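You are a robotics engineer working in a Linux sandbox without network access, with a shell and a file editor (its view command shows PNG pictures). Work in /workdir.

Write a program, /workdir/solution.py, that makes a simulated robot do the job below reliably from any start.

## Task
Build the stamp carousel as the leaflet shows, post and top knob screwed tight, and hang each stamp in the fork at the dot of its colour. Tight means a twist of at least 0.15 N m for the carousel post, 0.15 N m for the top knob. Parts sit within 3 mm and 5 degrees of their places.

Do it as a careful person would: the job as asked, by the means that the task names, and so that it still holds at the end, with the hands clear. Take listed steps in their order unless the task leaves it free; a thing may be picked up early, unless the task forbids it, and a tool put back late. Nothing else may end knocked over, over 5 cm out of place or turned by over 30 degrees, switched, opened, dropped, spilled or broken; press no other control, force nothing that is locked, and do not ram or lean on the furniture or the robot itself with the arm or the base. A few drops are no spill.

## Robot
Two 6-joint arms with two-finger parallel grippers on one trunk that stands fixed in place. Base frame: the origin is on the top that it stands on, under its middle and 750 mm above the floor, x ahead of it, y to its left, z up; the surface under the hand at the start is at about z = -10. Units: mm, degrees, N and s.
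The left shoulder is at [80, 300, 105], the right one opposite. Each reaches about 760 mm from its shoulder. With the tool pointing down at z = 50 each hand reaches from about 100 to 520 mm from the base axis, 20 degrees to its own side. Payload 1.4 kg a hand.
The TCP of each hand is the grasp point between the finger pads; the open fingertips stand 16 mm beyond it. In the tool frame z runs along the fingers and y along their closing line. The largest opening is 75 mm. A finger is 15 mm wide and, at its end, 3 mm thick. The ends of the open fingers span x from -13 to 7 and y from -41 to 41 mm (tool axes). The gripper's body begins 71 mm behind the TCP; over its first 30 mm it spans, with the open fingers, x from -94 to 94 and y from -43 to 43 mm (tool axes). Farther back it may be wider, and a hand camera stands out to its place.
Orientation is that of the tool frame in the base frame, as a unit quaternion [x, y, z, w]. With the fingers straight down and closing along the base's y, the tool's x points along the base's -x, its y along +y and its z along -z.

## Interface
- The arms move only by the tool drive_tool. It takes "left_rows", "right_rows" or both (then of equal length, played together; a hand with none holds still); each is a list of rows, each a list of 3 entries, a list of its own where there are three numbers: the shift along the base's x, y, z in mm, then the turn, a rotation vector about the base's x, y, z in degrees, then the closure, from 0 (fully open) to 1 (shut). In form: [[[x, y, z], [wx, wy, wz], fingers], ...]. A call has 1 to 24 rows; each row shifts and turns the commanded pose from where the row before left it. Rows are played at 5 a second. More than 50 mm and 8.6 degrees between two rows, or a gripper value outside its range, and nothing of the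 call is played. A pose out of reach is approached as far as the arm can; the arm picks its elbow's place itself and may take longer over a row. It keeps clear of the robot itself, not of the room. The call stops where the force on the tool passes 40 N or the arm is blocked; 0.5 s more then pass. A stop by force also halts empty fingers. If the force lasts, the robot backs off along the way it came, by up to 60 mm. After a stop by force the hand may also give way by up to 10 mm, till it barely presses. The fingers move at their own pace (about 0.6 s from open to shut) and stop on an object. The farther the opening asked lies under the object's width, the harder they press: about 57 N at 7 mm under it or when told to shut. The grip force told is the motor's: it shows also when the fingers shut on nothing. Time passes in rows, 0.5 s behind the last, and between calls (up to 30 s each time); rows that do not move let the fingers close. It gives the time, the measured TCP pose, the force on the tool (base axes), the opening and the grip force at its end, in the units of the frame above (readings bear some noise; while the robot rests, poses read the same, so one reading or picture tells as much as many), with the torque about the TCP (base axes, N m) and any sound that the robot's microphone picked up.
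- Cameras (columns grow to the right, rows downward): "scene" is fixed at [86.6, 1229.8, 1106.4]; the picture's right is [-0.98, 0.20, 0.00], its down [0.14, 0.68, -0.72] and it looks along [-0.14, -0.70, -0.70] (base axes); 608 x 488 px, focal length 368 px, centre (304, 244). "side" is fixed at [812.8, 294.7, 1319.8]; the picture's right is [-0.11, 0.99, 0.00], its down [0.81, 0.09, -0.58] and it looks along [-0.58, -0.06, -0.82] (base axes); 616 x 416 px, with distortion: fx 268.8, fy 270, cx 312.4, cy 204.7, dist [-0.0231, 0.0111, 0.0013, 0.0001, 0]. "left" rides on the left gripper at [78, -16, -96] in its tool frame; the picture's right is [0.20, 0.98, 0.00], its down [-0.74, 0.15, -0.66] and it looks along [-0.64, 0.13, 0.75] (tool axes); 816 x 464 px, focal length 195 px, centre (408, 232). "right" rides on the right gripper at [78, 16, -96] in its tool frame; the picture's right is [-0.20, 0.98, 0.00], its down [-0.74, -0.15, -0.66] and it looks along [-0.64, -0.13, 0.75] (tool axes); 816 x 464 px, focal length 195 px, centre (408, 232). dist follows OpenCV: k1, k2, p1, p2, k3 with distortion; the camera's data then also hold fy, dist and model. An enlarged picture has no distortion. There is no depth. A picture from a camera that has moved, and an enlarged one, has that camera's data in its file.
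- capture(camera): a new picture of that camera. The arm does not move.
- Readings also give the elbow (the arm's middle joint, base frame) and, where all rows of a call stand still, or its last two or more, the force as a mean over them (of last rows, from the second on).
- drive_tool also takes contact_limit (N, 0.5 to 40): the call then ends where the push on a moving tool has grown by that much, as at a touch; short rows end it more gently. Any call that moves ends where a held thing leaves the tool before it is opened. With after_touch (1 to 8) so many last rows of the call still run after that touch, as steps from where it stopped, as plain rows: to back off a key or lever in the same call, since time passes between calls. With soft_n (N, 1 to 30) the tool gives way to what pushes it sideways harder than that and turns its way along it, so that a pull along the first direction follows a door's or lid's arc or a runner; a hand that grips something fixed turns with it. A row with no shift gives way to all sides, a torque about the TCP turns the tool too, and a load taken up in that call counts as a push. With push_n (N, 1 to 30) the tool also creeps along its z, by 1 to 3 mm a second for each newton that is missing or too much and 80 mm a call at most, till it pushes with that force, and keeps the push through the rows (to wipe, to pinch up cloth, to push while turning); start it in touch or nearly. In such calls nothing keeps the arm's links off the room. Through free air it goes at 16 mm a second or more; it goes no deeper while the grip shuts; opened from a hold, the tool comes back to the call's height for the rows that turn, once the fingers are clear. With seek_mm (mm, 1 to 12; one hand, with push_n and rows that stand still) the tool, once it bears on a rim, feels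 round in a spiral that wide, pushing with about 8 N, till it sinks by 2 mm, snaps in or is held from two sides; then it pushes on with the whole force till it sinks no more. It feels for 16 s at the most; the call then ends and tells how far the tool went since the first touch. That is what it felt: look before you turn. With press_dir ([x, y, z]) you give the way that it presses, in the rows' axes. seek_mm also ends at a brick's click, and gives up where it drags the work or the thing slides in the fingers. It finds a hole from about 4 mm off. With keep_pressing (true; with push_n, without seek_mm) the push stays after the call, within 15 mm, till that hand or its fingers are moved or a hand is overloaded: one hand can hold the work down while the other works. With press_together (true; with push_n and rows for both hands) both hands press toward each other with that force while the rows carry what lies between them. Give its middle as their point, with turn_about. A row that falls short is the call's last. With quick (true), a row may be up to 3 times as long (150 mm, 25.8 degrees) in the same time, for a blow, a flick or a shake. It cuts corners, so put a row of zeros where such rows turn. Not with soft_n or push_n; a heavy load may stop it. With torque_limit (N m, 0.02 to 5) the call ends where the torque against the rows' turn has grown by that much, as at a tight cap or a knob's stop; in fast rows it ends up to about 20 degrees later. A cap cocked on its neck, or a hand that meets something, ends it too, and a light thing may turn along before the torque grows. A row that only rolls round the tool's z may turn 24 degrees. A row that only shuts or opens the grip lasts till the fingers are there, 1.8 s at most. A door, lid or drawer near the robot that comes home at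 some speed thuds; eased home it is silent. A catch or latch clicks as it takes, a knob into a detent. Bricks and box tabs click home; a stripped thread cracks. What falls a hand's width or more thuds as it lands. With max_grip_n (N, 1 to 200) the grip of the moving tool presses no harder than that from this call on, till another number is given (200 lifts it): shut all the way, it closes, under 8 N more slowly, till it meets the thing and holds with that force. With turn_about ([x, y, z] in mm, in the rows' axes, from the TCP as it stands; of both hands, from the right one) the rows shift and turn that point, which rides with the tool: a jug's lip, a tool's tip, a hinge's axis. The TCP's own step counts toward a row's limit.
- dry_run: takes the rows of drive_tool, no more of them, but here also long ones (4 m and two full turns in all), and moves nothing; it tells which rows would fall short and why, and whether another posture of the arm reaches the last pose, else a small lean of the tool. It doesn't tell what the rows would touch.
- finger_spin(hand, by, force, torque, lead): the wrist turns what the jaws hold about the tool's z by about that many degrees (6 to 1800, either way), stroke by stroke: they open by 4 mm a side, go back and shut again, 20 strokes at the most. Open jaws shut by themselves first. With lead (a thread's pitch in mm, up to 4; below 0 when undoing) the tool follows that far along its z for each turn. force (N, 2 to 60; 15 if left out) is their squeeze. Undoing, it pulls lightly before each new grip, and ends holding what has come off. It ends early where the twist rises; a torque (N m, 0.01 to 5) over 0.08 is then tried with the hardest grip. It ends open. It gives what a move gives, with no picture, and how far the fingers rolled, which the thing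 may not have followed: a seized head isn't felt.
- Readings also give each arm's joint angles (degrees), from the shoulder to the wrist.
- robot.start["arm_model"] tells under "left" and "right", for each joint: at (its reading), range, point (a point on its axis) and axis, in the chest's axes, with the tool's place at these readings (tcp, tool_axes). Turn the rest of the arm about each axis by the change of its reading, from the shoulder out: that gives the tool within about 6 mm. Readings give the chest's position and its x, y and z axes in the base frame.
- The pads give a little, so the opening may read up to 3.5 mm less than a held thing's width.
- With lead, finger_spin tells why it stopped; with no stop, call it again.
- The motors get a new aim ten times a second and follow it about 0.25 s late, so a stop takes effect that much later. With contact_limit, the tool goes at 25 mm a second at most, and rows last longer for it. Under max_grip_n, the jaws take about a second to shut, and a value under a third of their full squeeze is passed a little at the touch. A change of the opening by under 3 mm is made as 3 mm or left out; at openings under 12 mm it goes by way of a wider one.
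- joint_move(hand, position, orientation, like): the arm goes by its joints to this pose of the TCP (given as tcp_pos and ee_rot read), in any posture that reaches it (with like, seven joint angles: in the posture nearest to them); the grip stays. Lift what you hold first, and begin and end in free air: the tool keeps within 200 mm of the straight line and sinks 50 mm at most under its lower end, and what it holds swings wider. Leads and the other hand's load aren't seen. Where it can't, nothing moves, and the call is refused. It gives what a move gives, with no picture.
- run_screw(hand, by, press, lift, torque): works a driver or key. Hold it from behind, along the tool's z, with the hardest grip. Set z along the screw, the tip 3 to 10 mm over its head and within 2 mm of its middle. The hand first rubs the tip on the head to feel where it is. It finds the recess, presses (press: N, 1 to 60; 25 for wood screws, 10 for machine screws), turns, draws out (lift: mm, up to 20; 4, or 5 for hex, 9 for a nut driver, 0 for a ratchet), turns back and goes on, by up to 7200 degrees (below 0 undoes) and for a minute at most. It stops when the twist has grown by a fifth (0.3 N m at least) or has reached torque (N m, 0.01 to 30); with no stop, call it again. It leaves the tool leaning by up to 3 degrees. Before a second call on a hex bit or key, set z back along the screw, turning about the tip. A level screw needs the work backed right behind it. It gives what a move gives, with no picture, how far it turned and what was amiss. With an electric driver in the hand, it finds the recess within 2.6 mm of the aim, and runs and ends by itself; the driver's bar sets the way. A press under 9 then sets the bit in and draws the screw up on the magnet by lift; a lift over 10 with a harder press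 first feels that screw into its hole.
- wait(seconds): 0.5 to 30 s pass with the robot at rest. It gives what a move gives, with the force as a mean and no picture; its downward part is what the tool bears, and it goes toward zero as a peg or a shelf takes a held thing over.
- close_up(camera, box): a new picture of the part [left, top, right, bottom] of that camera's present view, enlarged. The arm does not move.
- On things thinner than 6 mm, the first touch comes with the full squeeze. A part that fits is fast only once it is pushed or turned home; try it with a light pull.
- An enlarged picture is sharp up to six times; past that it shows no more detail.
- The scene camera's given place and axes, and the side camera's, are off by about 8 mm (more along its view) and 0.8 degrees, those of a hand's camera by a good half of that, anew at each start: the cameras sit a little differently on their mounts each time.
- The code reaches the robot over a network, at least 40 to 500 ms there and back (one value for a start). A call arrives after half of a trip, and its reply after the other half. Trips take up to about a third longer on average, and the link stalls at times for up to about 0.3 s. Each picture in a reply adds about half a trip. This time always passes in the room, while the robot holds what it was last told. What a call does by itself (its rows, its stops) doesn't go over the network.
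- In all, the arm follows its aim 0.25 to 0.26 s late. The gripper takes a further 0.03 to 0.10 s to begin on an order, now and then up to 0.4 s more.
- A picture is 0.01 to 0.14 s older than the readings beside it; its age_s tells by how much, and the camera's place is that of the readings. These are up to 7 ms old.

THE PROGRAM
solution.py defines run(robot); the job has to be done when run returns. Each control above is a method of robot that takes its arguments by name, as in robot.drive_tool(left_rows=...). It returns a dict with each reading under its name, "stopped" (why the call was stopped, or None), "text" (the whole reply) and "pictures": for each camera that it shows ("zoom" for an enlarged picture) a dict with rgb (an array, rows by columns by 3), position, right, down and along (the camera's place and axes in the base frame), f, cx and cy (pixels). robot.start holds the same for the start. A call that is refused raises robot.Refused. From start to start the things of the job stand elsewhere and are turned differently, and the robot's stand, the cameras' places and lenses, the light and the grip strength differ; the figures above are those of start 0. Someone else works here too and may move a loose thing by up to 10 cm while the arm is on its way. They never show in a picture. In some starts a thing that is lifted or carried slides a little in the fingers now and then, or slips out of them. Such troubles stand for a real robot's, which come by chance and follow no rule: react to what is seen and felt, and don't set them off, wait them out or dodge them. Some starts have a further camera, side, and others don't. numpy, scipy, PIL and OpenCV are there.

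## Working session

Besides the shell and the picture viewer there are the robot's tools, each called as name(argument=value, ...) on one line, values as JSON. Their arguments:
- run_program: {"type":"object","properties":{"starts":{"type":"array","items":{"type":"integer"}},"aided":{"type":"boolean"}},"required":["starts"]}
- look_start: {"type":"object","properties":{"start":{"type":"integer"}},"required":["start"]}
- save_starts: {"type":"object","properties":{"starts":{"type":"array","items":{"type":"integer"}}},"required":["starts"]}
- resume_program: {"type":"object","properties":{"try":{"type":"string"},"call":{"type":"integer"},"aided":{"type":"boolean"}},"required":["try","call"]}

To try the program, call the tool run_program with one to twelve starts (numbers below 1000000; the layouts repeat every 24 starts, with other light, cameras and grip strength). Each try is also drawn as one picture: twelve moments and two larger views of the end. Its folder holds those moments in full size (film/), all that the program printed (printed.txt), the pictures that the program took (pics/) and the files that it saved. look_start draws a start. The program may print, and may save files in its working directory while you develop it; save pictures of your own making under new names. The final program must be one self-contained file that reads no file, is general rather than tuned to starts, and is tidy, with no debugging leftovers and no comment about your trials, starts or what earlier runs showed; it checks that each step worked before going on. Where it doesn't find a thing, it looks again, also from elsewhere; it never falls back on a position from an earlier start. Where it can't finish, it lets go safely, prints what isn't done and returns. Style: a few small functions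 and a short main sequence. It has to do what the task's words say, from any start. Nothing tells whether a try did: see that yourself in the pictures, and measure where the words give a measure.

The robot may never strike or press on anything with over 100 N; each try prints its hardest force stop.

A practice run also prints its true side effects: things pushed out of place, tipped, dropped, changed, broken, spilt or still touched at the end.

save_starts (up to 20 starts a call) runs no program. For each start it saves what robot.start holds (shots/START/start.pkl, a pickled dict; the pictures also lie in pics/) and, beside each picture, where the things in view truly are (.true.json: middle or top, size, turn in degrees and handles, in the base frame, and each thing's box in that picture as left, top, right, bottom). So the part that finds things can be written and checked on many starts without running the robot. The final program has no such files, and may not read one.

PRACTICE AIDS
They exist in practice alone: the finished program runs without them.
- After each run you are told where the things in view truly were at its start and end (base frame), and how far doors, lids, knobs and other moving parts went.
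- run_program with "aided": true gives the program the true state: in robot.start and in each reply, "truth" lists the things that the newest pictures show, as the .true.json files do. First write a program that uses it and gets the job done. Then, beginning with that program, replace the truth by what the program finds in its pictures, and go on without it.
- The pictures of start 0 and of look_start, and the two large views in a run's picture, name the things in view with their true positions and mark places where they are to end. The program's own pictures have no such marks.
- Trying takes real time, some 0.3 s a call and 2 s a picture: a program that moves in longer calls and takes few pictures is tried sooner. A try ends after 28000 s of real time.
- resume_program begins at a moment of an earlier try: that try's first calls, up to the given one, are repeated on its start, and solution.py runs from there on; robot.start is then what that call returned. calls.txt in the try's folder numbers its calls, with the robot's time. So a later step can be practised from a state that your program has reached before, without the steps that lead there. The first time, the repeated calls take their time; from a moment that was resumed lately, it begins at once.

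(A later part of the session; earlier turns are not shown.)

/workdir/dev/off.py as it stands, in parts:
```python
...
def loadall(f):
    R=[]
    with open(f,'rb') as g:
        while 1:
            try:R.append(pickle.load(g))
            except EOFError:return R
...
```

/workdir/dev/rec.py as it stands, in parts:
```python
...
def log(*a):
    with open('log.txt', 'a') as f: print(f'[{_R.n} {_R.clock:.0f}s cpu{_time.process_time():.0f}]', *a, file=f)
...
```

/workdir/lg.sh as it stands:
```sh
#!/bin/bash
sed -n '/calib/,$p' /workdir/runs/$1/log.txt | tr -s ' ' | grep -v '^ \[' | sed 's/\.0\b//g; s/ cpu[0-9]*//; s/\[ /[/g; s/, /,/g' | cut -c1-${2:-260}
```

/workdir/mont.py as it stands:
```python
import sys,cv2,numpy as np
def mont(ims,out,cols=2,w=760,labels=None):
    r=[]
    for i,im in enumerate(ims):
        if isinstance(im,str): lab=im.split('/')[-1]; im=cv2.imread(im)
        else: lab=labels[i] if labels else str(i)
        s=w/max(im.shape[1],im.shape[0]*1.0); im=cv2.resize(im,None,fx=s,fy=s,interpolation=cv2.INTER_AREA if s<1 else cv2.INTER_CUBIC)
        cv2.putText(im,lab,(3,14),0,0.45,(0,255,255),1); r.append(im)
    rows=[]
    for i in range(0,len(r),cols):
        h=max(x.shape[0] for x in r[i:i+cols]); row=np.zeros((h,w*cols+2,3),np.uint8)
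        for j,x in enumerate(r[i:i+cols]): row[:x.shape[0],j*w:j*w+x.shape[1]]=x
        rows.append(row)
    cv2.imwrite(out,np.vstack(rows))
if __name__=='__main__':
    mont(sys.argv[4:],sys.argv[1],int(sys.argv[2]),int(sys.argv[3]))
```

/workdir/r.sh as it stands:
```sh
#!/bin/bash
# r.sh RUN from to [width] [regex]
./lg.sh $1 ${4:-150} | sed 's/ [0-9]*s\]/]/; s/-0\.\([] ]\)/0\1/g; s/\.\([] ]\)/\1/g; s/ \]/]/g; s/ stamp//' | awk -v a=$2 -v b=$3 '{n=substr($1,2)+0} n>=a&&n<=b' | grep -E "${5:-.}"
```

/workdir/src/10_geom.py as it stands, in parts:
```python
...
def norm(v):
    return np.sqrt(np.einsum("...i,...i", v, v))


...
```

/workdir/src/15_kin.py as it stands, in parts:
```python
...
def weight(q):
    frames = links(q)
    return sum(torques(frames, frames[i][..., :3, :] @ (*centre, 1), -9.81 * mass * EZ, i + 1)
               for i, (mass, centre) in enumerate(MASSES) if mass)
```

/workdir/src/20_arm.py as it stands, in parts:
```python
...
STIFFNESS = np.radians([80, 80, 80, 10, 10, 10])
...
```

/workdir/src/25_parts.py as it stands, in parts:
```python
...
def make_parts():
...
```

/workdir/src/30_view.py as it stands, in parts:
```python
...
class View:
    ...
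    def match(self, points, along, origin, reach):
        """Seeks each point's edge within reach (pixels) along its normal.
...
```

View /tmp/m.png

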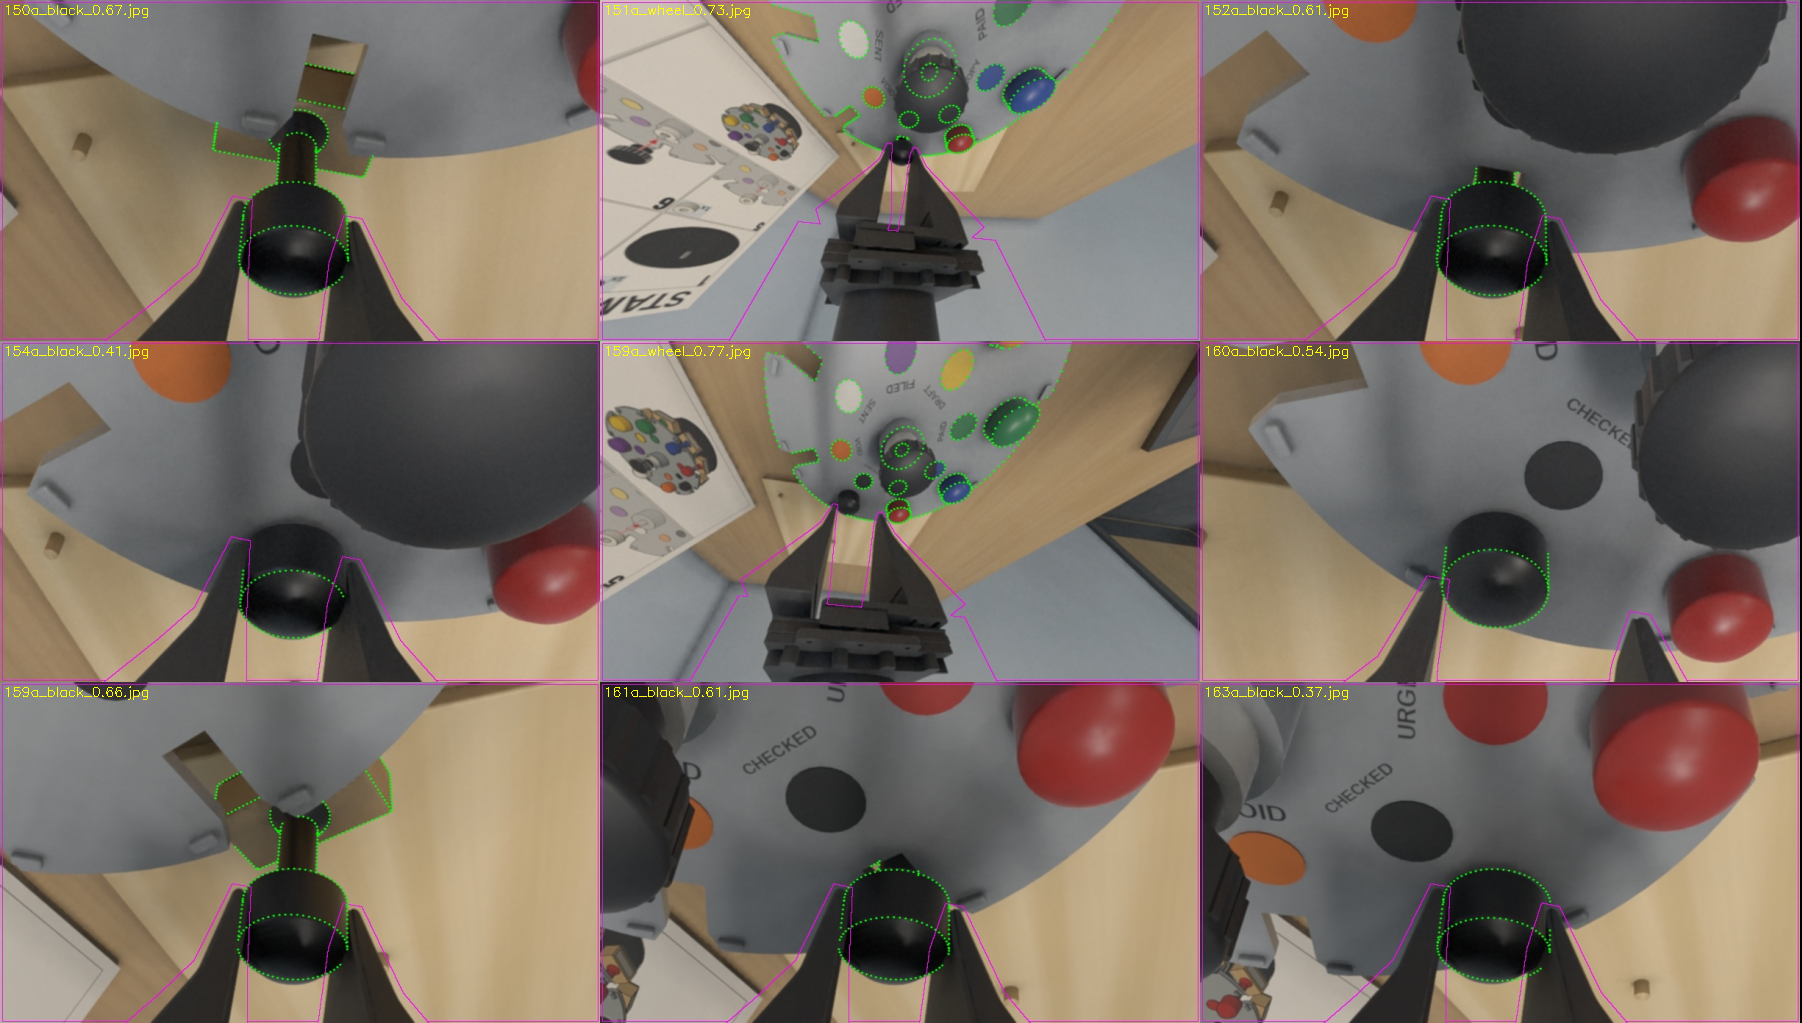

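```bash
cd /workdir; ./r.sh 025_start6 678 793 140 | grep -v examine
```

```text
[678] rock settle [459.3 59.3 115.3] [-0.3 1 -1.3 0.1 0.2 0] [5 -4 3] 21.4
[679] #168 refit_stack wheel 0.53 at [385.8 -3.6 82.7] lean 3.4 moved [1 1.4 -0.1 0.1 0.1 0.2] err [0 3 3] y-0 t3
[680] #169 measure_load orange 0.42 at [466.7 58 52.9] lean 2.8 moved [0.4 0.5 -0.3 0.1 0.6 -2.4] err [1 3 0] y3 t2
[682] rock settle [433.8 39.2 114.4] [-0.6 -0.4 0.7 -0.2 0 0.1] [-1 0 -1] 21.4
[683] #170 refit_stack wheel 0.53 at [386.1 -3.7 82.6] lean 3.5 moved [0.4 -0.1 -0.1 0.1 -0.1 1.2] err [0 3 3] y-0 t4
[684] #171 measure_load orange 0.40 at [443.3 38.2 52.4] lean 5 moved [1.1 -0.1 0.5 0.3 -1.7 -0.1] err [1 3 0] y4 t2
[686] rock settle [434.5 39.2 106.4] [0.9 -0.2 0.2 0.1 -0.1 -0.1] [-2 1 -2] 21.4
[687] #172 refit_stack wheel 0.51 at [385.5 -4.2 82.4] lean 2.5 moved [-0.6 -0.5 -0.2 0 1.1 0.1] err [-1 2 3] y-0 t2
[688] #173 measure_load orange 0.44 at [442.8 38 44.4] lean 4.1 moved [0.4 -0.1 0.1 -0.6 -0.3 0.7] err [1 2 0] y3 t2
[689] rock settle [435.3 38.1 106.2] [1.9 -0.8 1.4 -0.2 -0.3 0.2] [-1 1 -2] 21.4
[690] rock settle [433.2 39.5 105.2] [-0.2 0.6 0.4 0 -0.1 0] [-1 0 -1] 21.4
[691] #174 refit_stack wheel 0.51 at [385.4 -4.1 82] lean 1.1 moved [-0.1 0.1 -0.3 0.4 1.4 0.2] err [0 2 2] y-1 t1
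[692] #175 measure_load orange 0.53 at [439.6 38.8 44] lean 3.7 moved [-0.4 0.1 1.1 0.4 -1.3 -0.3] err [0 2 2] y4 t2
[693] rock settle [435.4 39.5 104.5] [0 0 1.9 -0.1 -0.2 -0.1] [-4 4 -2] 21.4
[694] #176 refit_stack wheel 0.49 at [385.1 -4.4 81.8] lean 0.9 moved [-0.3 -0.3 -0.2 -0.1 0.8 -0.4] err [-1 3 2] y-0 t0
[695] #177 measure_load orange 0.51 at [438.3 38.8 43.5] lean 1.5 moved [-1.2 0 0.2 0.7 -0.5 -0.7] err [-1 2 2] y3 t5
[698] #178 refit_stack wheel 0.53 at [383.9 -5.6 83] lean 1.2 moved [-1.2 -1.2 1.2 -0.3 -0.4 -0.5] err [-2 2 3] y-1 t1
[699] #179 seat_error orange 0.50 at [439.8 37.6 41] lean 1.2 moved [2.1 1.5 0 0 0 0.1] err [1 1 0] y2 t1
[699] TROUBLE the orange does not sit right ['run','run','attempt','install']
[699] BEGIN recover orange
[708] #180 refit_stack wheel 0.59 at [382.7 -7.5 82] lean 0.8 moved [-1.2 -2 3 -0.4 -0.7 2.7] err [-3 0 2] y-1 t1
[709] #181 refit_stack wheel 0.63 at [382.6 -7.6 82.1] lean 0.8 moved [-0.1 0 0.1 0 0 0] err [-3 0 2] y-1 t1
[710] #182 seat_error orange 0.43 at [438.4 37.3 40.8] lean 0.8 moved [1.9 2.5 -0.1 0 0 0] err [-1 0 0] y1 t1
[710] DONE recover orange:[437,40,71] y127 t1
[710] BEGIN install orange
[710] grasp hang right 24 270 cost 9
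[712] #183 refit_stack wheel 0.54 at [382.9 -7.8 82.9] lean 0.6 moved [0.2 -0.2 0.8 0.2 0.2 0.3] err [-3 -1 3] y-0 t1
[713] rock settle [422.1 25.1 135.7] [-1 -0.2 2.3 0.4 -0.2 0] [-4 -4 -4] 39.2
[714] rock settle [424.7 25.2 130.6] [1.5 -0.2 -2.8 -0.3 0.4 0.2] [4 3 1] 39.2
[715] rock settle [423.6 26.2 135.5] [0.5 0.9 2.1 0.2 -0.3 -0.2] [2 2 1] 39.2
[717] rock settle [432.1 31 107.4] [-0.4 -1.7 0.3 -0.1 0 0] [0 0 0] 39.2
[720] rock settle [433.2 33.5 111.8] [-0.4 -0.1 -3.2 -0.3 0.4 0.2] [5 4 2] 21.1
[721] rock settle [431.8 33.9 116.4] [-1.8 0.2 1.4 0.1 -0.3 -0.1] [-4 -6 -3] 21.1
[722] rock settle [435.9 33.9 115.7] [2.3 0.3 0.7 0.4 -0.3 -0.2] [-6 -5 -3] 21.1
[723] #184 refit_stack wheel 0.49 at [382.9 -7.4 83.2] lean 0.9 moved [0 0.4 0.3 0.1 -0.3 -0.5] err [-3 0 4] y-1 t1
[724] #185 measure_load orange 0.35 at [441.3 36.8 53.8] lean 2.7 moved [0.8 0.5 3.5 1.6 -1.3 -0.3] err [-4 -4 5] y1 t1
[726] rock settle [433.7 35.3 107.9] [0.9 1 3 0.2 -0.3 0.1] [-1 -1 -1] 21.1
[727] rock settle [432.5 33.7 107.9] [-0.3 -0.6 3 0.2 -0.3 0.1] [6 7 3] 21.1
[728] rock settle [432.8 36.7 104.8] [0 2.4 -0.2 -0.1 0 -0.1] [8 6 4] 21.1
[729] #186 refit_stack wheel 0.47 at [382.3 -6.9 84.1] lean 3.3 moved [-0.6 0.5 0.9 -2.7 2.5 2.1] err [-3 0 5] y-1 t3
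[730] #187 measure_load orange 0.34 at [433.3 34.3 42.2] lean 16.5 moved [-3 -3.8 -0.4 -11.5 12.3 -12.8] err [-1 -1 3] y-10 
[732] rock settle [425.7 27.9 104.1] [2.4 1.6 3.3 0.6 -0.9 0] [1 -1 0] 21.1
[733] rock settle [425.1 27.4 103.6] [1.8 1.1 2.8 0.7 -0.8 0] [0 0 1] 21.1
[734] rock settle [425 27 103.8] [1.8 0.7 3 0.2 -0.5 -0.1] [-3 -2 -1] 21.1
[735] #188 refit_stack wheel 0.51 at [381.6 -8.1 82.8] lean 3.7 moved [-0.7 -1.2 -1.4 -0.6 -0.2 0.4] err [-4 -1 3] y-0 t4
[736] #189 measure_load orange 0.41 at [432.7 32.1 47.3] lean 12.8 moved [-2.9 -3.9 4.5 -7.7 6.5 12.7] err [-2 -1 6] y2 t12
[738] rock settle [420.1 28.6 101.7] [3.3 3.9 9.4 1.5 -1.8 -0.1] [-2 -2 0] 21.1
[739] rock settle [421.3 28.9 101.5] [4.4 4.2 9.1 1.3 -1 -0.1] [1 1 2] 21.1
[740] rock settle [421.8 29.7 100.7] [5 5.1 8.4 1.8 -1.7 0.2] [-1 0 1] 21.1
[741] #190 refit_stack wheel 0.49 at [381.1 -8.2 81.8] lean 4.7 moved [-0.5 -0.1 -0.9 0.1 1.9 0.4] err [-4 -1 2] y-1 t4
[742] #191 measure_load orange 0.63 at [434.9 37.4 35.2] lean 10.5 moved [-3.5 -3.8 -12 -5.6 7.9 -1.1] err [-2 -3 -7] y1 t23
[745] #192 refit_stack wheel 0.41 at [382.2 -8.2 82.4] lean 0.5 moved [1.1 0 0.6 3.1 -3.5 2.2] err [-4 -1 3] y0 t1
[746] #193 seat_error orange 0.62 at [437.4 42.5 40.9] lean 0.5 moved [5.5 3.8 0 0 0 0] err [-1 1 0] y2 t1
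[746] TROUBLE the orange does not sit right ['run','run','attempt','install']
[746] BEGIN recover orange
[754] #194 refit_stack wheel 0.59 at [383.6 -6.2 81.6] lean 1.3 moved [-2.6 -2 2.6 -0.6 -1.1 -2.4] err [-2 0 2] y-1 t1
[755] #195 refit_stack wheel 0.63 at [383.6 -6.2 81.6] lean 1.3 moved [0 0 0 0 0 0] err [-2 0 2] y-1 t1
[756] #196 seat_error orange 0.46 at [437.8 42.4 40.6] lean 1.3 moved [3.1 2.8 0 0 0 0] err [-1 0 0] y1 t1
[756] DONE recover orange:[436,45,71] y131 t1
[756] BEGIN install orange
[756] grasp hang right 24 270 cost 9
[758] #197 refit_stack wheel 0.57 at [384 -7.1 82.7] lean 1.1 moved [0.4 -0.9 1.1 -0.1 0.3 0.2] err [-2 -1 3] y-0 t1
[760] rock settle [420.8 28.9 130.1] [-0.9 -0.2 -3 -0.4 0.6 0.1] [0 0 -1] 39.1
[761] rock settle [418.9 26.3 129.1] [-2.8 -2.8 -4 -0.5 0.5 0] [-7 -6 -6] 39.1
[762] rock settle [420.8 27.8 128] [-0.9 -1.3 -5.2 -0.8 0.7 -0.2] [0 0 -1] 39.1
[764] rock settle [432 38.1 111.9] [1.3 1.3 5.1 0.5 -0.7 0.1] [0 0 1] 39.1
[765] rock settle [430.3 37.4 107.3] [-0.4 0.6 0.5 0.1 0 0] [1 1 0] 39.1
[768] rock settle [430.6 35.7 107.8] [-1.1 -2.1 -6.9 -0.7 0.8 -0.1] [0 0 -2] 21.1
[769] rock settle [431.9 37.6 116.6] [0.2 -0.3 1.8 0.1 -0.1 0.1] [-2 -1 -2] 21.1
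[770] #198 refit_stack wheel 0.51 at [383 -7.1 83.4] lean 2 moved [-1 0 0.7 0.4 -1.2 -0.1] err [-3 -1 4] y-1 t2
[771] #199 measure_load orange 0.43 at [438.8 42 51.8] lean 1.7 moved [2.7 2.3 0.7 -0.4 -0.5 0.8] err [-1 -1 1] y1 t1
[772] rock settle [428.5 36.8 118.3] [0.7 1.7 2.2 0.2 -0.3 0] [2 2 1] 21.1
[773] rock settle [426 34.4 116.5] [-1.8 -0.7 0.5 -0.1 0 0.1] [-4 -5 -5] 21.1
[774] #200 refit_stack wheel 0.49 at [382.4 -7 83.3] lean 1.7 moved [-0.6 0.1 -0.1 -0.2 0.4 0.9] err [-4 -1 4] y-1 t2
[775] #201 measure_load orange 0.29 at [433.3 39.1 52.1] lean 2.3 moved [-0.4 -0.3 0.2 -0.1 -0.3 0.3] err [-2 -1 1] y2 t2
[775] TROUBLE the orange has slipped ['run','run','attempt','install','hang','steer','measure_load']
[775] BEGIN recover orange
[782] #202 measure_load orange 0.62 at [258.4 125.4 26.2] lean 19.8 moved [4.8 17.3 2 19.9 -4.7 -2.3] err [-1 2 -2] y-1 t19
[784] rock settle [253.2 106.8 69.4] [-1 -1.3 -2.1 -0.4 0.1 0.1] [-2 -3 -2] 21.1
[785] rock lower [254.3 108.2 66.1] [0.1 0.1 3.7 0.3 -0.2 -0.1] [6 14 6] 21.1
[786] rock lower [255.5 110.1 69.6] [1.3 2 10.5 1.4 -0.8 -0.1] [-6 -14 -4] 21.1
[787] rock lower [252.7 104.5 70.7] [-0.8 -2.5 -0.9 -0.4 0.2 0] [3 6 1] 21.1
[788] rock lower [253.8 108.4 70] [0.2 1.4 6.4 0.9 -0.4 -0.1] [-1 -2 0] 21.1
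[789] rock lower [252.5 107.7 66.3] [-1.1 -1.6 -5.7 -1 0.5 -0.2] [5 11 3] 21.1
[790] rock lower [254.9 110.8 65.8] [1.3 1.5 1.8 0.6 -0.1 -0.1] [2 9 3] 21.2
[791] rock lower [254.2 109.5 65.2] [0.6 0.2 6.5 0.5 -0.3 -0.2] [-4 -7 -3] 21.2
[792] TROUBLE out of reach ['leave_load','put_down','release','line','through','follow','aims']
[792] BEGIN recover orange
[792] TROUBLE out of reach ['attempt','recover','free_hand','line','through','follow','aims']
```

```bash
cd /workdir; cat > dev/k1.py <<'E'
import re,sys,numpy as np
np.set_printoptions(precision=1,suppress=True,linewidth=200)
for run in sys.argv[1:]:
    L=[(int(m[1]),np.array(m[2].split(),float)) for l in open(f'/workdir/runs/{run}/log.txt') if (m:=re.match(r'\[(\d+) .*rock settle \[.*?\] \[(.*?)\]',l))]
    n=np.array([x[0] for x in L]);e=np.array([np.linalg.norm(x[1][:3]) for x in L])
    print(run,np.array([np.median(e[(n>=a)&(n<a+60)]) if ((n>=a)&(n<a+60)).any() else 0 for a in range(120,n.max(),60)]))
E
python3 dev/k1.py 025_start{0,3,5,6,8,12,13,19}; grep -h TEXT runs/025_start*/log.txt | cut -d']' -f2- | sed 's/[0-9.]\+/N/g' | cut -c1-230 | sort | uniq -c | sort -rn | head -20
```

```text
025_start0 [3.2 0.8 1.  0.9 0.6 0.  0.7 0.7 6.  0.  0.  0.9 0.7 0.  0.  0.  0.  0.  0.7 0.6]
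025_start3 [1.7 1. ]
025_start5 [1.2 1.3 1.  0.9 1.4 1.9 1.3 1.2 1.3 1.3 1.2]
025_start6 [1.6 0.  3.5 1.5 1.2 0.  0.7 0.9 1.4 1.7 3.3 2.7 1.4 2.5 2.8]
025_start8 [1.  0.9 2.3 1.4 0.  1.2 1.  1.1 1.5 1.3 0.7]
025_start12 [0.6 0.8 0.9 0.7 0.  0.9 0.7 0.8 0.8 0.7]
025_start13 [1.3 1.  0.7 1.2 0.  0.8 1.  0.7 1.  0.9 2.4 0.8]
025_start19 [0.9 0.  0.7 2.1 1.1 1.2 1.3 0.9 0.8 0.8 0.6]
      2  TEXT drive_tool stopped in row N (left hand): the held thing left the tool; the commanded pose is now the measured one
      2  TEXT drive_tool left hand out of reach, approached as far as the arm can: row N (row N: the arm would meet the robot's body; short by N mm and N degrees)
```

```bash
cd /workdir; cat > dev/k2.py <<'E'
from off import *
run=sys.argv[1];a,b=map(int,sys.argv[2:4])
for d in loadall(f'/workdir/runs/{run}/drives.pkl'):
    if a<=d['n']<=b:print(d['n'],d['arm'][0],d['by'][-1][:6],d['k'],(d['load'] or '-')[:3],d['m'].round().astype(int),'aim-m',(d['a']-d['m']).round(2))
E
cd dev; python3 k2.py 025_start6 676 694;  python3 k2.py 025_start6 711 722; python3 k2.py 025_start6 757 791;  python3 k2.py 025_start0 605 627
```

```text
677 l follow 9 ora [-34  27 -14  50  18 -34] aim-m [ 0.32  1.35 -1.33 -0.4  -0.38  0.77]
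678 l rock 24 ora [-34  27 -14  50  18 -34] aim-m [-0.13 -0.25 -0.49 -0.07  0.19 -0.12]
681 l follow 8 ora [-39  25 -11  51  21 -40] aim-m [-0.49 -1.63  0.55  0.99  1.01 -0.7 ]
682 l rock 24 ora [-39  25 -11  51  21 -40] aim-m [-0.03 -0.04 -0.51 -0.01  0.25  0.11]
685 l follow 7 ora [-39  26 -11  52  21 -42] aim-m [ 0.39  1.29 -1.64  1.17 -0.68 -0.46]
686 l rock 24 ora [-39  26 -12  52  21 -42] aim-m [-0.07 -0.27 -0.26  0.02  0.11 -0.14]
689 l rock 24 ora [-39  28 -14  54  20 -41] aim-m [-0.09 -0.35  0.07  0.06  0.02  0.05]
690 l rock 24 ora [-39  28 -13  54  20 -41] aim-m [-0.1  -0.03 -0.46  0.23  0.05 -0.07]
693 l rock 24 ora [-38  30 -18  58  18 -42] aim-m [-0.1   0.1  -0.33  0.2   0.08 -0.13]
711 r follow 9 - [ 43  39 -37  62  -3   2] aim-m [-0.23  0.62 -0.71 -0.83  0.75  0.74]
713 r rock 24 - [ 44  37 -36  62  -3   2] aim-m [-0.01  0.41 -0.73  0.29 -0.09 -0.1 ]
714 r rock 24 - [ 43  39 -38  63  -2   1] aim-m [ 0.18 -0.78  0.45 -0.38 -0.28  0.33]
715 r rock 24 - [ 44  38 -38  63  -3   2] aim-m [ 0.01 -0.38  0.52 -0.25  0.02 -0.08]
716 r follow 8 - [ 43  40 -34  58  -2   1] aim-m [-0.3   1.1   0.95 -0.99  0.66 -0.4 ]
717 r rock 24 - [ 43  40 -34  58  -3   1] aim-m [ 0.15 -0.02 -0.23 -0.08 -0.06  0.16]
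718 r grip 3 - [ 43  40 -34  58  -2   1] aim-m [ 0.22  0.03 -0.33  0.02 -0.2   0.21]
719 r follow 6 ora [ 44  41 -37  60  -3   1] aim-m [ 0.52  1.85 -2.21  1.32 -0.95  1.05]
720 r rock 24 ora [ 43  42 -38  61  -2   1] aim-m [ 0.11 -0.7   0.07 -0.34 -0.23  0.26]
721 r rock 24 ora [ 44  40 -37  60  -3   2] aim-m [-0.1   0.24 -0.91  0.3   0.05 -0.06]
722 r rock 24 ora [ 43  41 -38  60  -2   1] aim-m [ 0.22 -0.13 -0.39  0.5  -0.18  0.06]
757 r follow 9 - [ 44  40 -38  62  -2  -1] aim-m [-0.76 -0.    0.38 -1.3   1.08  0.38]
759 r follow 7 - [ 44  39 -38  64  -2  -2] aim-m [-0.61 -2.45  1.26  0.39  0.91 -0.74]
760 r rock 24 - [ 44  39 -38  63  -2  -2] aim-m [-0.02 -0.6   0.27 -0.27 -0.11  0.06]
761 r rock 24 - [ 44  38 -36  62  -2  -2] aim-m [ 0.    0.27 -1.66  0.46 -0.05  0.03]
762 r rock 24 - [ 44  39 -38  63  -2  -2] aim-m [-0.01 -0.63 -0.36 -0.2   0.12 -0.1 ]
763 r follow 8 - [ 44  41 -37  60  -2  -2] aim-m [-0.2   0.55  2.12 -1.76  0.89 -0.8 ]
764 r rock 24 - [ 44  41 -36  58  -2  -2] aim-m [-0.04 -0.02  0.12  0.15  0.11  0.11]
765 r rock 24 - [ 44  41 -36  58  -2  -2] aim-m [-0.08 -0.19 -0.02  0.06  0.03 -0.09]
766 r grip 3 - [ 44  41 -36  58  -2  -2] aim-m [-0.08 -0.19 -0.02  0.06  0.03 -0.09]
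767 r follow 6 ora [ 44  42 -39  62  -2  -2] aim-m [-0.17  1.35 -0.94  0.35 -0.21 -0.61]
768 r rock 24 ora [ 44  42 -38  61  -2  -2] aim-m [ 0.06 -0.65 -0.81  0.03 -0.01  0.01]
769 r rock 24 ora [ 44  42 -39  61  -2  -2] aim-m [ 0.06 -0.34 -0.2  -0.11 -0.05  0.09]
772 r rock 24 ora [ 44  39 -35  58  -2  -1] aim-m [-0.07 -0.59  0.45 -0.23  0.08 -0.03]
773 r rock 24 ora [ 44  38 -33  58  -2  -1] aim-m [-0.11 -0.01 -0.62  0.05  0.08 -0.01]
776 r grip 3 ora [ 44  38 -33  58  -2  -1] aim-m [-0.11 -0.01 -0.62  0.05  0.08 -0.01]
777 r follow 6 ora [ 44  39 -37  60  -2  -1] aim-m [-0.09  1.59 -1.79  1.4   0.02 -0.06]
778 r follow 7 ora [ 45  39 -38  61  -3  -1] aim-m [ 0.35  1.6  -1.74  2.32 -0.52 -0.92]
781 r follow 20 ora [ 65  28 -11  48   4  -9] aim-m [ 0.44  0.75  1.44 -2.02  0.46 -0.48]
783 r follow 15 ora [ 67  55 -54  83   0 -11] aim-m [ 0.48  2.04 -2.57  1.61 -0.73 -0.73]
784 r rock 24 ora [ 67  55 -54  84   0 -10] aim-m [-0.1   0.01 -1.29  0.55  0.05  0.06]
785 r rock 24 ora [ 67  54 -51  81   0 -10] aim-m [-0.05  0.19 -0.4   0.13  0.08 -0.08]
786 r rock 24 ora [ 67  53 -50  80   0 -10] aim-m [-0.05  0.93 -0.08  0.3   0.22 -0.07]
787 r rock 24 ora [ 67  54 -53  83   0 -10] aim-m [-0.02  0.29 -1.75  0.52 -0.    0.11]
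788 r rock 24 ora [ 67  53 -51  81   0 -10] aim-m [-0.08  0.65 -0.54  0.48  0.06 -0.11]
789 r rock 24 ora [ 67  57 -56  85   0 -10] aim-m [-0.06 -0.9  -0.71  0.05 -0.05 -0.17]
790 r rock 24 ora [ 67  55 -53  82   0 -10] aim-m [ 0.06 -0.14 -0.19  0.46 -0.07  0.02]
791 r rock 24 ora [ 67  54 -51  81   0 -10] aim-m [ 0.01  0.29  0.09 -0.2   0.1  -0.11]
605 l rock 24 - [ -73   27   -2   61   -5 -106] aim-m [ 0.02 -0.04 -0.45  0.19 -0.12  0.06]
606 l follow 9 - [ -74   29    1   55   -5 -107] aim-m [-0.32  0.99  1.23 -1.07 -0.91 -0.74]
607 l rock 24 - [ -74   29    2   54   -5 -107] aim-m [ 0.03 -0.18 -0.25  0.04 -0.11 -0.02]
608 l grip 3 - [ -74   29    2   54   -5 -107] aim-m [ 0.   -0.2  -0.23  0.03 -0.11 -0.05]
609 l follow 8 gre [ -73   28   -2   59   -5 -106] aim-m [ 0.1  -1.57 -1.31  0.91 -0.14  0.52]
611 l follow 19 gre [-57 -13  44  59  -3 -46] aim-m [-0.33 -0.66  0.94 -0.77 -0.66 -0.67]
613 l follow 7 gre [-57 -12  48  54  -2 -46] aim-m [-0.05  0.71  0.71 -0.65  0.54 -0.71]
614 l rock 24 gre [-57 -12  48  54  -2 -46] aim-m [-0.13 -0.09 -0.15 -0.03 -0.05  0.03]
615 l rock 24 gre [-57 -11  49  52  -2 -46] aim-m [ 0.03 -0.01 -0.09 -0.14  0.03 -0.07]
616 l rock 24 gre [-57 -11  49  52  -3 -46] aim-m [-0.15  0.78  0.78 -1.6   0.33 -0.25]
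617 l grip 3 - [-57 -11  49  51  -3 -46] aim-m [-0.1   0.73  0.68 -0.55  0.31 -0.18]
618 l follow 9 - [-56 -14  43  60  -3 -45] aim-m [ 0.26 -0.69 -1.14  0.57  0.1   0.74]
621 l follow 31 - [-129   -1   50   68   30   64] aim-m [-0.04  0.97  1.65 -4.23  0.04  0.31]
623 l follow 8 - [-128   -2   50   68   30   64] aim-m [ 0.37 -0.58  1.59 -4.38 -2.11 -1.68]
624 l rock 24 - [-128   -2   50   68   30   64] aim-m [ 0.    0.1   0.79 -3.27 -1.42 -0.45]
625 l rock 24 - [-128   -2   50   68   30   64] aim-m [ 0.03  0.53  0.93 -3.41 -1.86 -1.01]
626 l rock 24 - [-128   -2   50   68   30   64] aim-m [ 0.13  0.5   1.35 -3.96 -2.3  -1.22]
```

```bash
cd /workdir/dev; cat > k3.py <<'E'
from off import *
N={n:p.newtons for n,p in make_parts().items()}
for run in sys.argv[1:]:
  D=loadall(f'/workdir/runs/{run}/drives.pkl')
  for arm in('left','right'):
    for kind in('line','travel'):
      X=[d for d in D if d['arm']==arm and kind in d['by'] and not d['load']]
      if not X:continue
      m=np.array([d['m'] for d in X]);a=np.array([d['a'] for d in X]);mv=m-np.array([d['m0'] for d in X]);w=weight(m)
      band=[.4,.31,.34,.6,.7,.75]+abs(w)*[0,.115,.125,.65,.72,0];r=(a-m+.03*w/STIFFNESS)/band
      f=lambda s:np.array([np.median(r[s*mv[:,j]>.8,j]) if (s*mv[:,j]>.8).sum()>2 else np.nan for j in range(6)])
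      up,dn=f(1),f(-1);print(run[4:],arm[0],kind[0],len(X),'half',(up-dn)/2,'mid',(up+dn)/2)
E
python3 k3.py 025_start{0,3,5,6,8,12,13,19}
```

```text
start0 l l 52 half [0.82 1.04 1.12 1.06 0.9  1.05] mid [-0.04 -0.   -0.06 -0.04 -0.18  0.02]
start0 l t 329 half [0.78 1.02 1.05 0.79 0.89 1.15] mid [-0.   -0.01 -0.05  0.09 -0.04 -0.01]
start3 l l 9 half [1.07 0.96 1.36 0.78  nan 0.88] mid [-0.32  0.27 -0.12  0.35   nan -0.07]
start3 l t 143 half [1.12 0.95 1.03 0.9  1.05 0.87] mid [ 0.01 -0.   -0.08  0.11  0.01  0.05]
start5 l t 22 half [0.92 0.8  1.05 0.82 1.04 1.07] mid [ 0.21  0.01 -0.02  0.14 -0.03  0.04]
start5 r l 46 half [0.74 0.94 1.06 0.91  nan 0.94] mid [-0.14 -0.   -0.04 -0.     nan -0.09]
start5 r t 50 half [0.93 0.69 0.99 0.7  0.83 1.07] mid [ 0.18  0.1  -0.09  0.12 -0.03  0.02]
start6 l l 18 half [0.9  0.91 1.25 1.15  nan 0.9 ] mid [-0.04  0.05 -0.04  0.04   nan  0.05]
start6 l t 55 half [0.89 0.87 1.07 1.03 0.86 0.81] mid [ 0.17  0.02 -0.06  0.05  0.01  0.07]
start6 r l 28 half [1.04 0.89 1.06 1.02  nan 0.92] mid [-0.09  0.06 -0.12  0.05   nan -0.1 ]
start6 r t 63 half [0.84 0.9  1.02 0.88 1.15 1.05] mid [-0.04 -0.03 -0.09  0.14 -0.    0.05]
start8 l l 45 half [1.19 0.96 0.99 0.97  nan 1.3 ] mid [-0.05 -0.03  0.03 -0.02   nan  0.06]
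start8 l t 92 half [0.98 0.85 0.96 0.79 1.19 1.21] mid [-0.21  0.13 -0.08  0.08  0.02 -0.05]
start12 l l 41 half [0.85 0.98 1.02 1.04  nan 1.16] mid [-0.03  0.04 -0.13  0.08   nan -0.13]
start12 l t 53 half [0.67 0.88 0.95 0.87 1.04 1.08] mid [-0.05 -0.   -0.04  0.08  0.03 -0.07]
start13 l l 55 half [1.08 0.96 1.06 0.99 0.83 1.12] mid [-0.2   0.02 -0.07  0.03 -0.04 -0.14]
start13 l t 76 half [0.91 0.93 1.   0.83 0.91 1.15] mid [-0.03  0.   -0.06  0.13 -0.02  0.03]
start19 l l 7 half [ nan 0.84 1.14 1.13  nan  nan] mid [  nan -0.07 -0.16  0.1    nan   nan]
start19 l t 47 half [1.15 0.83 0.91 0.9  1.09 1.25] mid [-0.08  0.04 -0.12  0.1   0.01 -0.03]
start19 r l 37 half [0.91 0.9  1.01 1.17 0.89 0.72] mid [-0.06  0.05 -0.12 -0.03  0.09  0.03]
start19 r t 64 half [0.75 0.67 1.   1.01 0.92 0.93] mid [ 0.11  0.16 -0.07  0.02 -0.02  0.03]
```

```bash
cd /workdir; ./r.sh 025_start0 84 104 150 | grep -v examine; ./r.sh 025_start0 147 200 150 | grep -v -E 'examine|rock';  ./r.sh 025_start0 480 490 150 | grep -v examine; ./r.sh 025_start0 601 632 150 | grep -v examine; ./r.sh 025_start0 701 705 150;  ./r.sh 025_start0 779 812 150 | grep -v rock; ./r.sh 025_start0 490 1300 170 'TROUBLE|find_parts|examine (black|yellow|green)[^0]*off'
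```

```text
[84] tried 2.03/1 1.15/96 1.04/96 0.91/95
[84] BEGIN install post
[84] grasp set_aside left 105 270 cost 68
[86] #41 refit post 0.84 at [457.4 157.9 15.1] lean 96.5 moved [2.1 -1.3 -3.2 -0.1 -0.3 0.4] err [1 -4 0] y-0 t97
[88] rock settle [484.1 151.3 60] [-1.1 0.5 -1.6 0.2 0.2 0] [-6 2 -3] 32.5
[90] rock settle [489.6 149.6 22.8] [-1.2 0.2 0 0.1 0.2 0.1] [-5 3 -3] 32.5
[93] #42 measure_load post 0.85 at [457.4 158.7 42.5] lean 96.7 moved [1.4 -0.3 0.8 0 -0.1 0.1] err [2 -3 3] y-0 t97
[96] #43 measure_load post 0.82 at [309.8 367.3 42.6] lean 96.5 moved [0 0 -0.1 0 0 -0.1] err [2 1 3] y-0 t97
[98] rock settle [293.5 394.7 28.2] [-0.3 -0.4 -0.3 -0.1 0 0] [0 1 -2] 15.1
[99] rock lower [293.2 394.7 23.6] [-0.5 -0.4 2.4 0 0.1 -0.2] [-1 2 -1] 15.3
[100] rock lower [293.2 395.3 23.2] [-0.5 0.2 6.6 0.1 -0.2 0.1] [-2 0 4] 15.3
[103] #44 refit post 0.37 at [317.4 371.4 16.7] lean 97.6 moved [7.1 4.8 1.9 -0.7 -0.4 -1.2] err [6 2 1] y-0 t97
[103] TROUBLE the post is not where it was ['attempt','install','stack_on','fetch','set_aside','put_down','refit']
[103] BEGIN recover post
[147] tried 1.34/96 1.16/96 1.14/96 0.87/97 0.81/97 0.65/94 0.44/0
[147] DONE recover post:[299,414,-1] y-148 t97
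[147] BEGIN install post
[147] grasp fetch left 55 270 cost 22
[149] #50 refit post 0.69 at [317.5 371.7 14.6] lean 95.9 moved [0.1 -0.7 -1.6 0 0 0.3] err [2 0 0] y0 t97
[158] #51 measure_load post 0.74 at [316.8 367.3 35.1] lean 96.4 moved [1 -2.6 -5.5 0 -0.6 -0.7] err [2 0 1] y0 t97
[161] #52 measure_load post 0.79 at [292.9 228 45.8] lean 0.7 moved [0.2 0.1 0 0.1 -0.1 -0.1] err [2 -1 1] y-0 t0
[165] #53 refit_stack foot 0.66 at [290 229.8 0.7] lean 0.3 moved [-1.4 -1.3 0.8 0 -0.4 0] err [2 1 1] y0 t0
[166] #54 measure_load post 0.65 at [293.9 231.7 43.3] lean 2.1 moved [2.3 -0.3 -0.7 -0.4 1.2 0.2] err [5 1 0] y-0 t0
[169] #55 refit_stack foot 0.59 at [289.8 228.7 0.8] lean 0.2 moved [-0.2 -1 0.1 -0.1 -0.1 0] err [1 0 1] y0 t0
[175] grasp screw left 0 330 cost -11
[177] #56 refit_stack foot 0.78 at [288.9 229.8 -0.2] lean 0.2 moved [-0.9 1 -1 0.1 0 0] err [2 1 0] y0 t0
[480] #98 seat_error knob 0.63 at [285.4 228.3 109.8] lean 1 moved [-1 0.2 -0.2 -0.2 0.2 0.4] err [0 -1 1] y-0 t0
[480] DONE install knob:[297,230,111] y87 t0
[480] BEGIN install yellow
[480] grasp set_aside left 8 30 cost 19
[482] #99 refit black 0.64 at [270.9 95.2 -3] lean 0.8 moved [3.3 -2.8 -3.6 0 -0.5 0.2] err [2 -3 -3] y0 t0
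[482] #100 refit black 0.65 at [270.7 95.2 -3.2] lean 0.4 moved [-0.2 0.1 -0.2 -0.2 -0.3 -0.6] err [2 -3 -3] y-0 t0
[483] rock settle [265.7 99.7 88.9] [-0.6 0.6 -0.4 0.1 0.1 -0.1] [3 -2 0] 38.4
[485] rock settle [268.9 96.1 61.7] [-0.4 -0.3 -0.2 0.1 0 0] [0 -1 -1] 38.4
[488] #101 measure_load black 0.55 at [270.2 96 25.8] lean 1 moved [0.6 0 2.2 -0.2 -0.7 0.7] err [2 -3 -1] y1 t0
[489] TEXT drive_tool stopped in row 8 (left hand): the held thing left the tool; the commanded pose is now the measured one
[489] TROUBLE stopped in row 8 (left hand): the held thing left the tool; the commanded pose is now the measured one ['hang','clear_round','set_
[489] BEGIN recover yellow
[601] #141 seat_error yellow 0.56 at [260.1 165.3 40] lean 0.4 moved [1.3 -0.6 0.2 -0.1 -0.2 0.2] err [2 -1 -1] y4 t0
[601] DONE install yellow:[269,167,61] y-28 t0
[601] BEGIN install green
[601] grasp set_aside left -90 270 cost 59
[603] #142 refit green 0.60 at [164.8 -79.7 9.8] lean 85.1 moved [1.9 -1.2 -3.9 -2 2.6 0.2] err [3 1 1] y0 t88
[605] rock settle [122.3 -105 62.1] [0 0.9 -0.2 0 -0.2 0] [0 0 -1] 39.4
[607] rock settle [119.5 -107.1 26.2] [-0.1 0.4 -0.2 0.1 0 -0.1] [0 -1 0] 39.4
[610] #143 measure_load green 0.57 at [165 -80.8 39.6] lean 87.1 moved [-0.4 -1.1 2.1 1.3 -1.5 -1] err [3 0 2] y0 t88
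[612] #144 measure_load green 0.62 at [163.8 132.1 47] lean 88.3 moved [0.2 -0.1 -0.3 0 -0.1 -0.1] err [5 -2 1] y0 t89
[614] rock settle [112.9 145.6 39.1] [-0.1 0.5 0.3 0.1 0.1 0.2] [-1 -1 0] 21.8
[615] rock lower [112.2 145.2 32.7] [-0.7 0.2 0.7 0 0.1 -0.2] [-1 2 0] 21.8
[616] rock lower [112.1 144.7 32.4] [-0.8 -0.3 6.7 -0.3 0.3 -0.2] [2 -1 7] 21.8
[619] #145 refit green 0.58 at [162.8 133.8 17] lean 85.1 moved [-1.3 0.8 -1.2 0.8 3.2 0.1] err [4 -2 1] y0 t88
[619] grasp fetch left 48 75 cost 22
[622] #146 refit green 0.57 at [160.1 132.7 15.6] lean 84.2 moved [-2.7 -1 -1.5 -1.3 1.2 0.2] err [1 -3 0] y0 t88
[624] rock settle [83.7 144.8 66] [4.5 0.6 10.8 1.4 -2.5 -1] [-1 -1 6] 38.8
[625] rock settle [83.7 144.7 65.4] [4.5 0.5 10.3 1.3 -2.2 -1.3] [-3 -3 8] 38.8
[626] rock settle [83.3 144.6 65.4] [4.2 0.4 10.3 1.3 -2.3 -1.3] [-3 -3 9] 38.8
[627] TEXT drive_tool left hand out of reach,approached as far as the arm can: row 3 (row 3: the arm would meet the robot's body; short by 8 mm 
[627] TROUBLE out of reach ['pick','clasp','reach_for','line','through','follow','drive']
[627] BEGIN recover green
[701] examine black [569 113 56] off 240 no votes [0.55,0.34]
[701] tried 0.72/76 0.70/88 0.68/99 0.67/21 0.67/1 0.66/0 0.66/20
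[701] #166 examine black 0.72 at [530.2 143.4 54.2] lean 79.7 moved [0 0 0 0 0 0] err [218 -30 49] y-155 t88
[701] #167 examine black 0.72 at [535.2 147 49.4] lean 76.3 moved [0 0 0 0 0 0] err [222 -26 46] y-156 t88
[701] DONE recover green:[141,144,9] y76 t88
[701] BEGIN install green
[701] grasp set_aside left -40 255 cost 34
[704] #168 refit green 0.26 at [166.5 128.9 24.2] lean 89.7 moved [5.2 -6.5 1.8 -1.8 -1.9 -0.1] err [-23 57 5] y-30 t88
[704] TROUBLE the green is not where it was ['hang','fetch','set_aside','pick','clasp','reach_for','refit']
[704] BEGIN recover green
[779] examine black [62 201 56] off 274 no votes [0.37,0.5,-0.13,0.15]
[779] tried 0.75/78 0.72/83 0.70/1 0.70/95 0.69/20 0.69/97 0.69/99
[779] #190 examine black 0.75 at [85 216.9 33.9] lean 76.1 moved [0 0 0 0 0 0] err [-276 65 30] y75 t88
[779] #191 examine black 0.75 at [101 219.6 29.9] lean 77.7 moved [0 0 0 0 0 0] err [-260 68 25] y75 t88
[779] tried 0.98/101 0.91/19 0.85/101 0.80/83 0.80/78 0.78/19 0.77/20
[779] #192 examine black 0.98 at [56.1 192.4 50.2] lean 104.1 moved [0 0 0 0 0 0] err [-276 70 32] y72 t88
[779] #193 examine black 0.98 at [43.4 181.2 47.7] lean 101.4 moved [0 0 0 0 0 0] err [-288 60 31] y76 t88
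[779] DONE recover green:[172,81,9] y106 t88
[779] BEGIN install green
[779] grasp set_aside left -90 270 cost 60
[781] #194 refit green 0.65 at [192.4 87.9 16.6] lean 84.8 moved [-0.2 -0.7 -1 -0.2 1 0.8] err [3 -1 0] y1 t88
[787] #195 measure_load green 0.57 at [193.1 89.3 45.6] lean 87 moved [1.4 -0.8 2.1 0.6 -2.2 -1.8] err [4 1 1] y0 t88
[789] #196 measure_load green 0.57 at [403 92.1 36.8] lean 85.8 moved [-0.5 -0.4 0.6 -0.1 0 -0.1] err [2 -1 0] y0 t87
[796] #197 refit green 0.58 at [404.1 89.9 8.8] lean 85.3 moved [0.4 1.4 -0.9 0.2 0.6 1] err [3 0 0] y0 t88
[796] grasp fetch left -40 285 cost 22
[798] #198 refit green 0.59 at [404.7 88.8 10.2] lean 86.3 moved [0.6 -1.2 1.3 0 -1.1 -0.3] err [3 -1 1] y-0 t88
[806] #199 measure_load green 0.71 at [406 90.2 36.8] lean 87.4 moved [0.7 0.8 -1.5 1 -0.6 1.2] err [6 -1 2] y-1 t87
[811] #200 refit_stack wheel 0.76 at [287.4 226.7 81.2] lean 0.3 moved [0.8 -2.5 -0.1 -0.5 0.1 -0.5] err [2 -2 2] y-0 t0
[812] #201 measure_load green 0.67 at [191 194.9 49.5] lean 0.7 moved [0.3 -0.1 0.2 0.1 -0.1 -0.4] err [2 -2 -2] y-1 t1
[529] find_parts 14 ['yellow','black stamp']
[533] examine yellow [132 149 56] off 2 FOUND err [0 1 0] y0 t0 lean 0 votes [-0.67,-0.01]
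[561] examine black [377 -24 56] off 181 no votes [0.25,0.15,0.51,0.44,0.06,0.23]
[569] examine black [569 113 56] off 240 no votes [0.17,0.52,0,0.26]
[627] TROUBLE out of reach ['pick','clasp','reach_for','line','through','follow','drive']
[662] find_parts 14 ['green','black stamp']
[690] examine black [377 -24 56] off 181 no votes [0.39,0.54,0.23,0.24,0.26,0.15]
[701] examine black [569 113 56] off 240 no votes [0.55,0.34]
[704] TROUBLE the green is not where it was ['hang','fetch','set_aside','pick','clasp','reach_for','refit']
[736] find_parts 14 ['green','black stamp']
[760] examine black [569 113 56] off 240 no votes [0.55,0.34]
[773] examine black [377 -24 56] off 181 no votes [0.55,0.52,0.52,0.48,0.5,0.51]
[926] find_parts 14 ['black']
[933] examine black [59 212 56] off 279 no votes []
[935] TROUBLE no free way for the arm ['attempt','recover','search_desk','find_parts','examine','viewpoints','travel']
[967] find_parts 14 ['black']
[981] TROUBLE no free way for the arm ['attempt','recover','search_desk','find_parts','examine','viewpoints','travel']
[1013] find_parts 14 ['black']
[1020] examine black [63 215 56] off 276 no votes []
[1022] TROUBLE no free way for the arm ['attempt','recover','search_desk','find_parts','examine','viewpoints','travel']
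[1054] find_parts 14 ['black']
[1068] TROUBLE no free way for the arm ['attempt','recover','search_desk','find_parts','examine','viewpoints','travel']
[1100] find_parts 14 ['black']
[1115] examine black [83 -187 12] off 420 no votes [-0,-0.04,0.04,0.04,0.01,-0.1]
[1120] examine black [569 113 56] off 240 no votes [-0,0.11]
[1129] examine black [-135 263 12] off 480 no votes [0.4,0.2]
[1136] TROUBLE cannot find the black ['run','run','attempt','recover']
[1168] find_parts 14 ['orange','black stamp']
[1192] examine black [83 -187 12] off 420 no votes [-0,-0.09,0.04,0.13,0.02,-0.04]
[1197] examine black [194 463 56] off 341 no votes [-0,0.22]
[1202] examine black [-124 266 12] off 470 no votes [0.32,0]
[1211] examine black [569 113 56] off 240 no votes [0.34,0.52,-0.32,-0]
```

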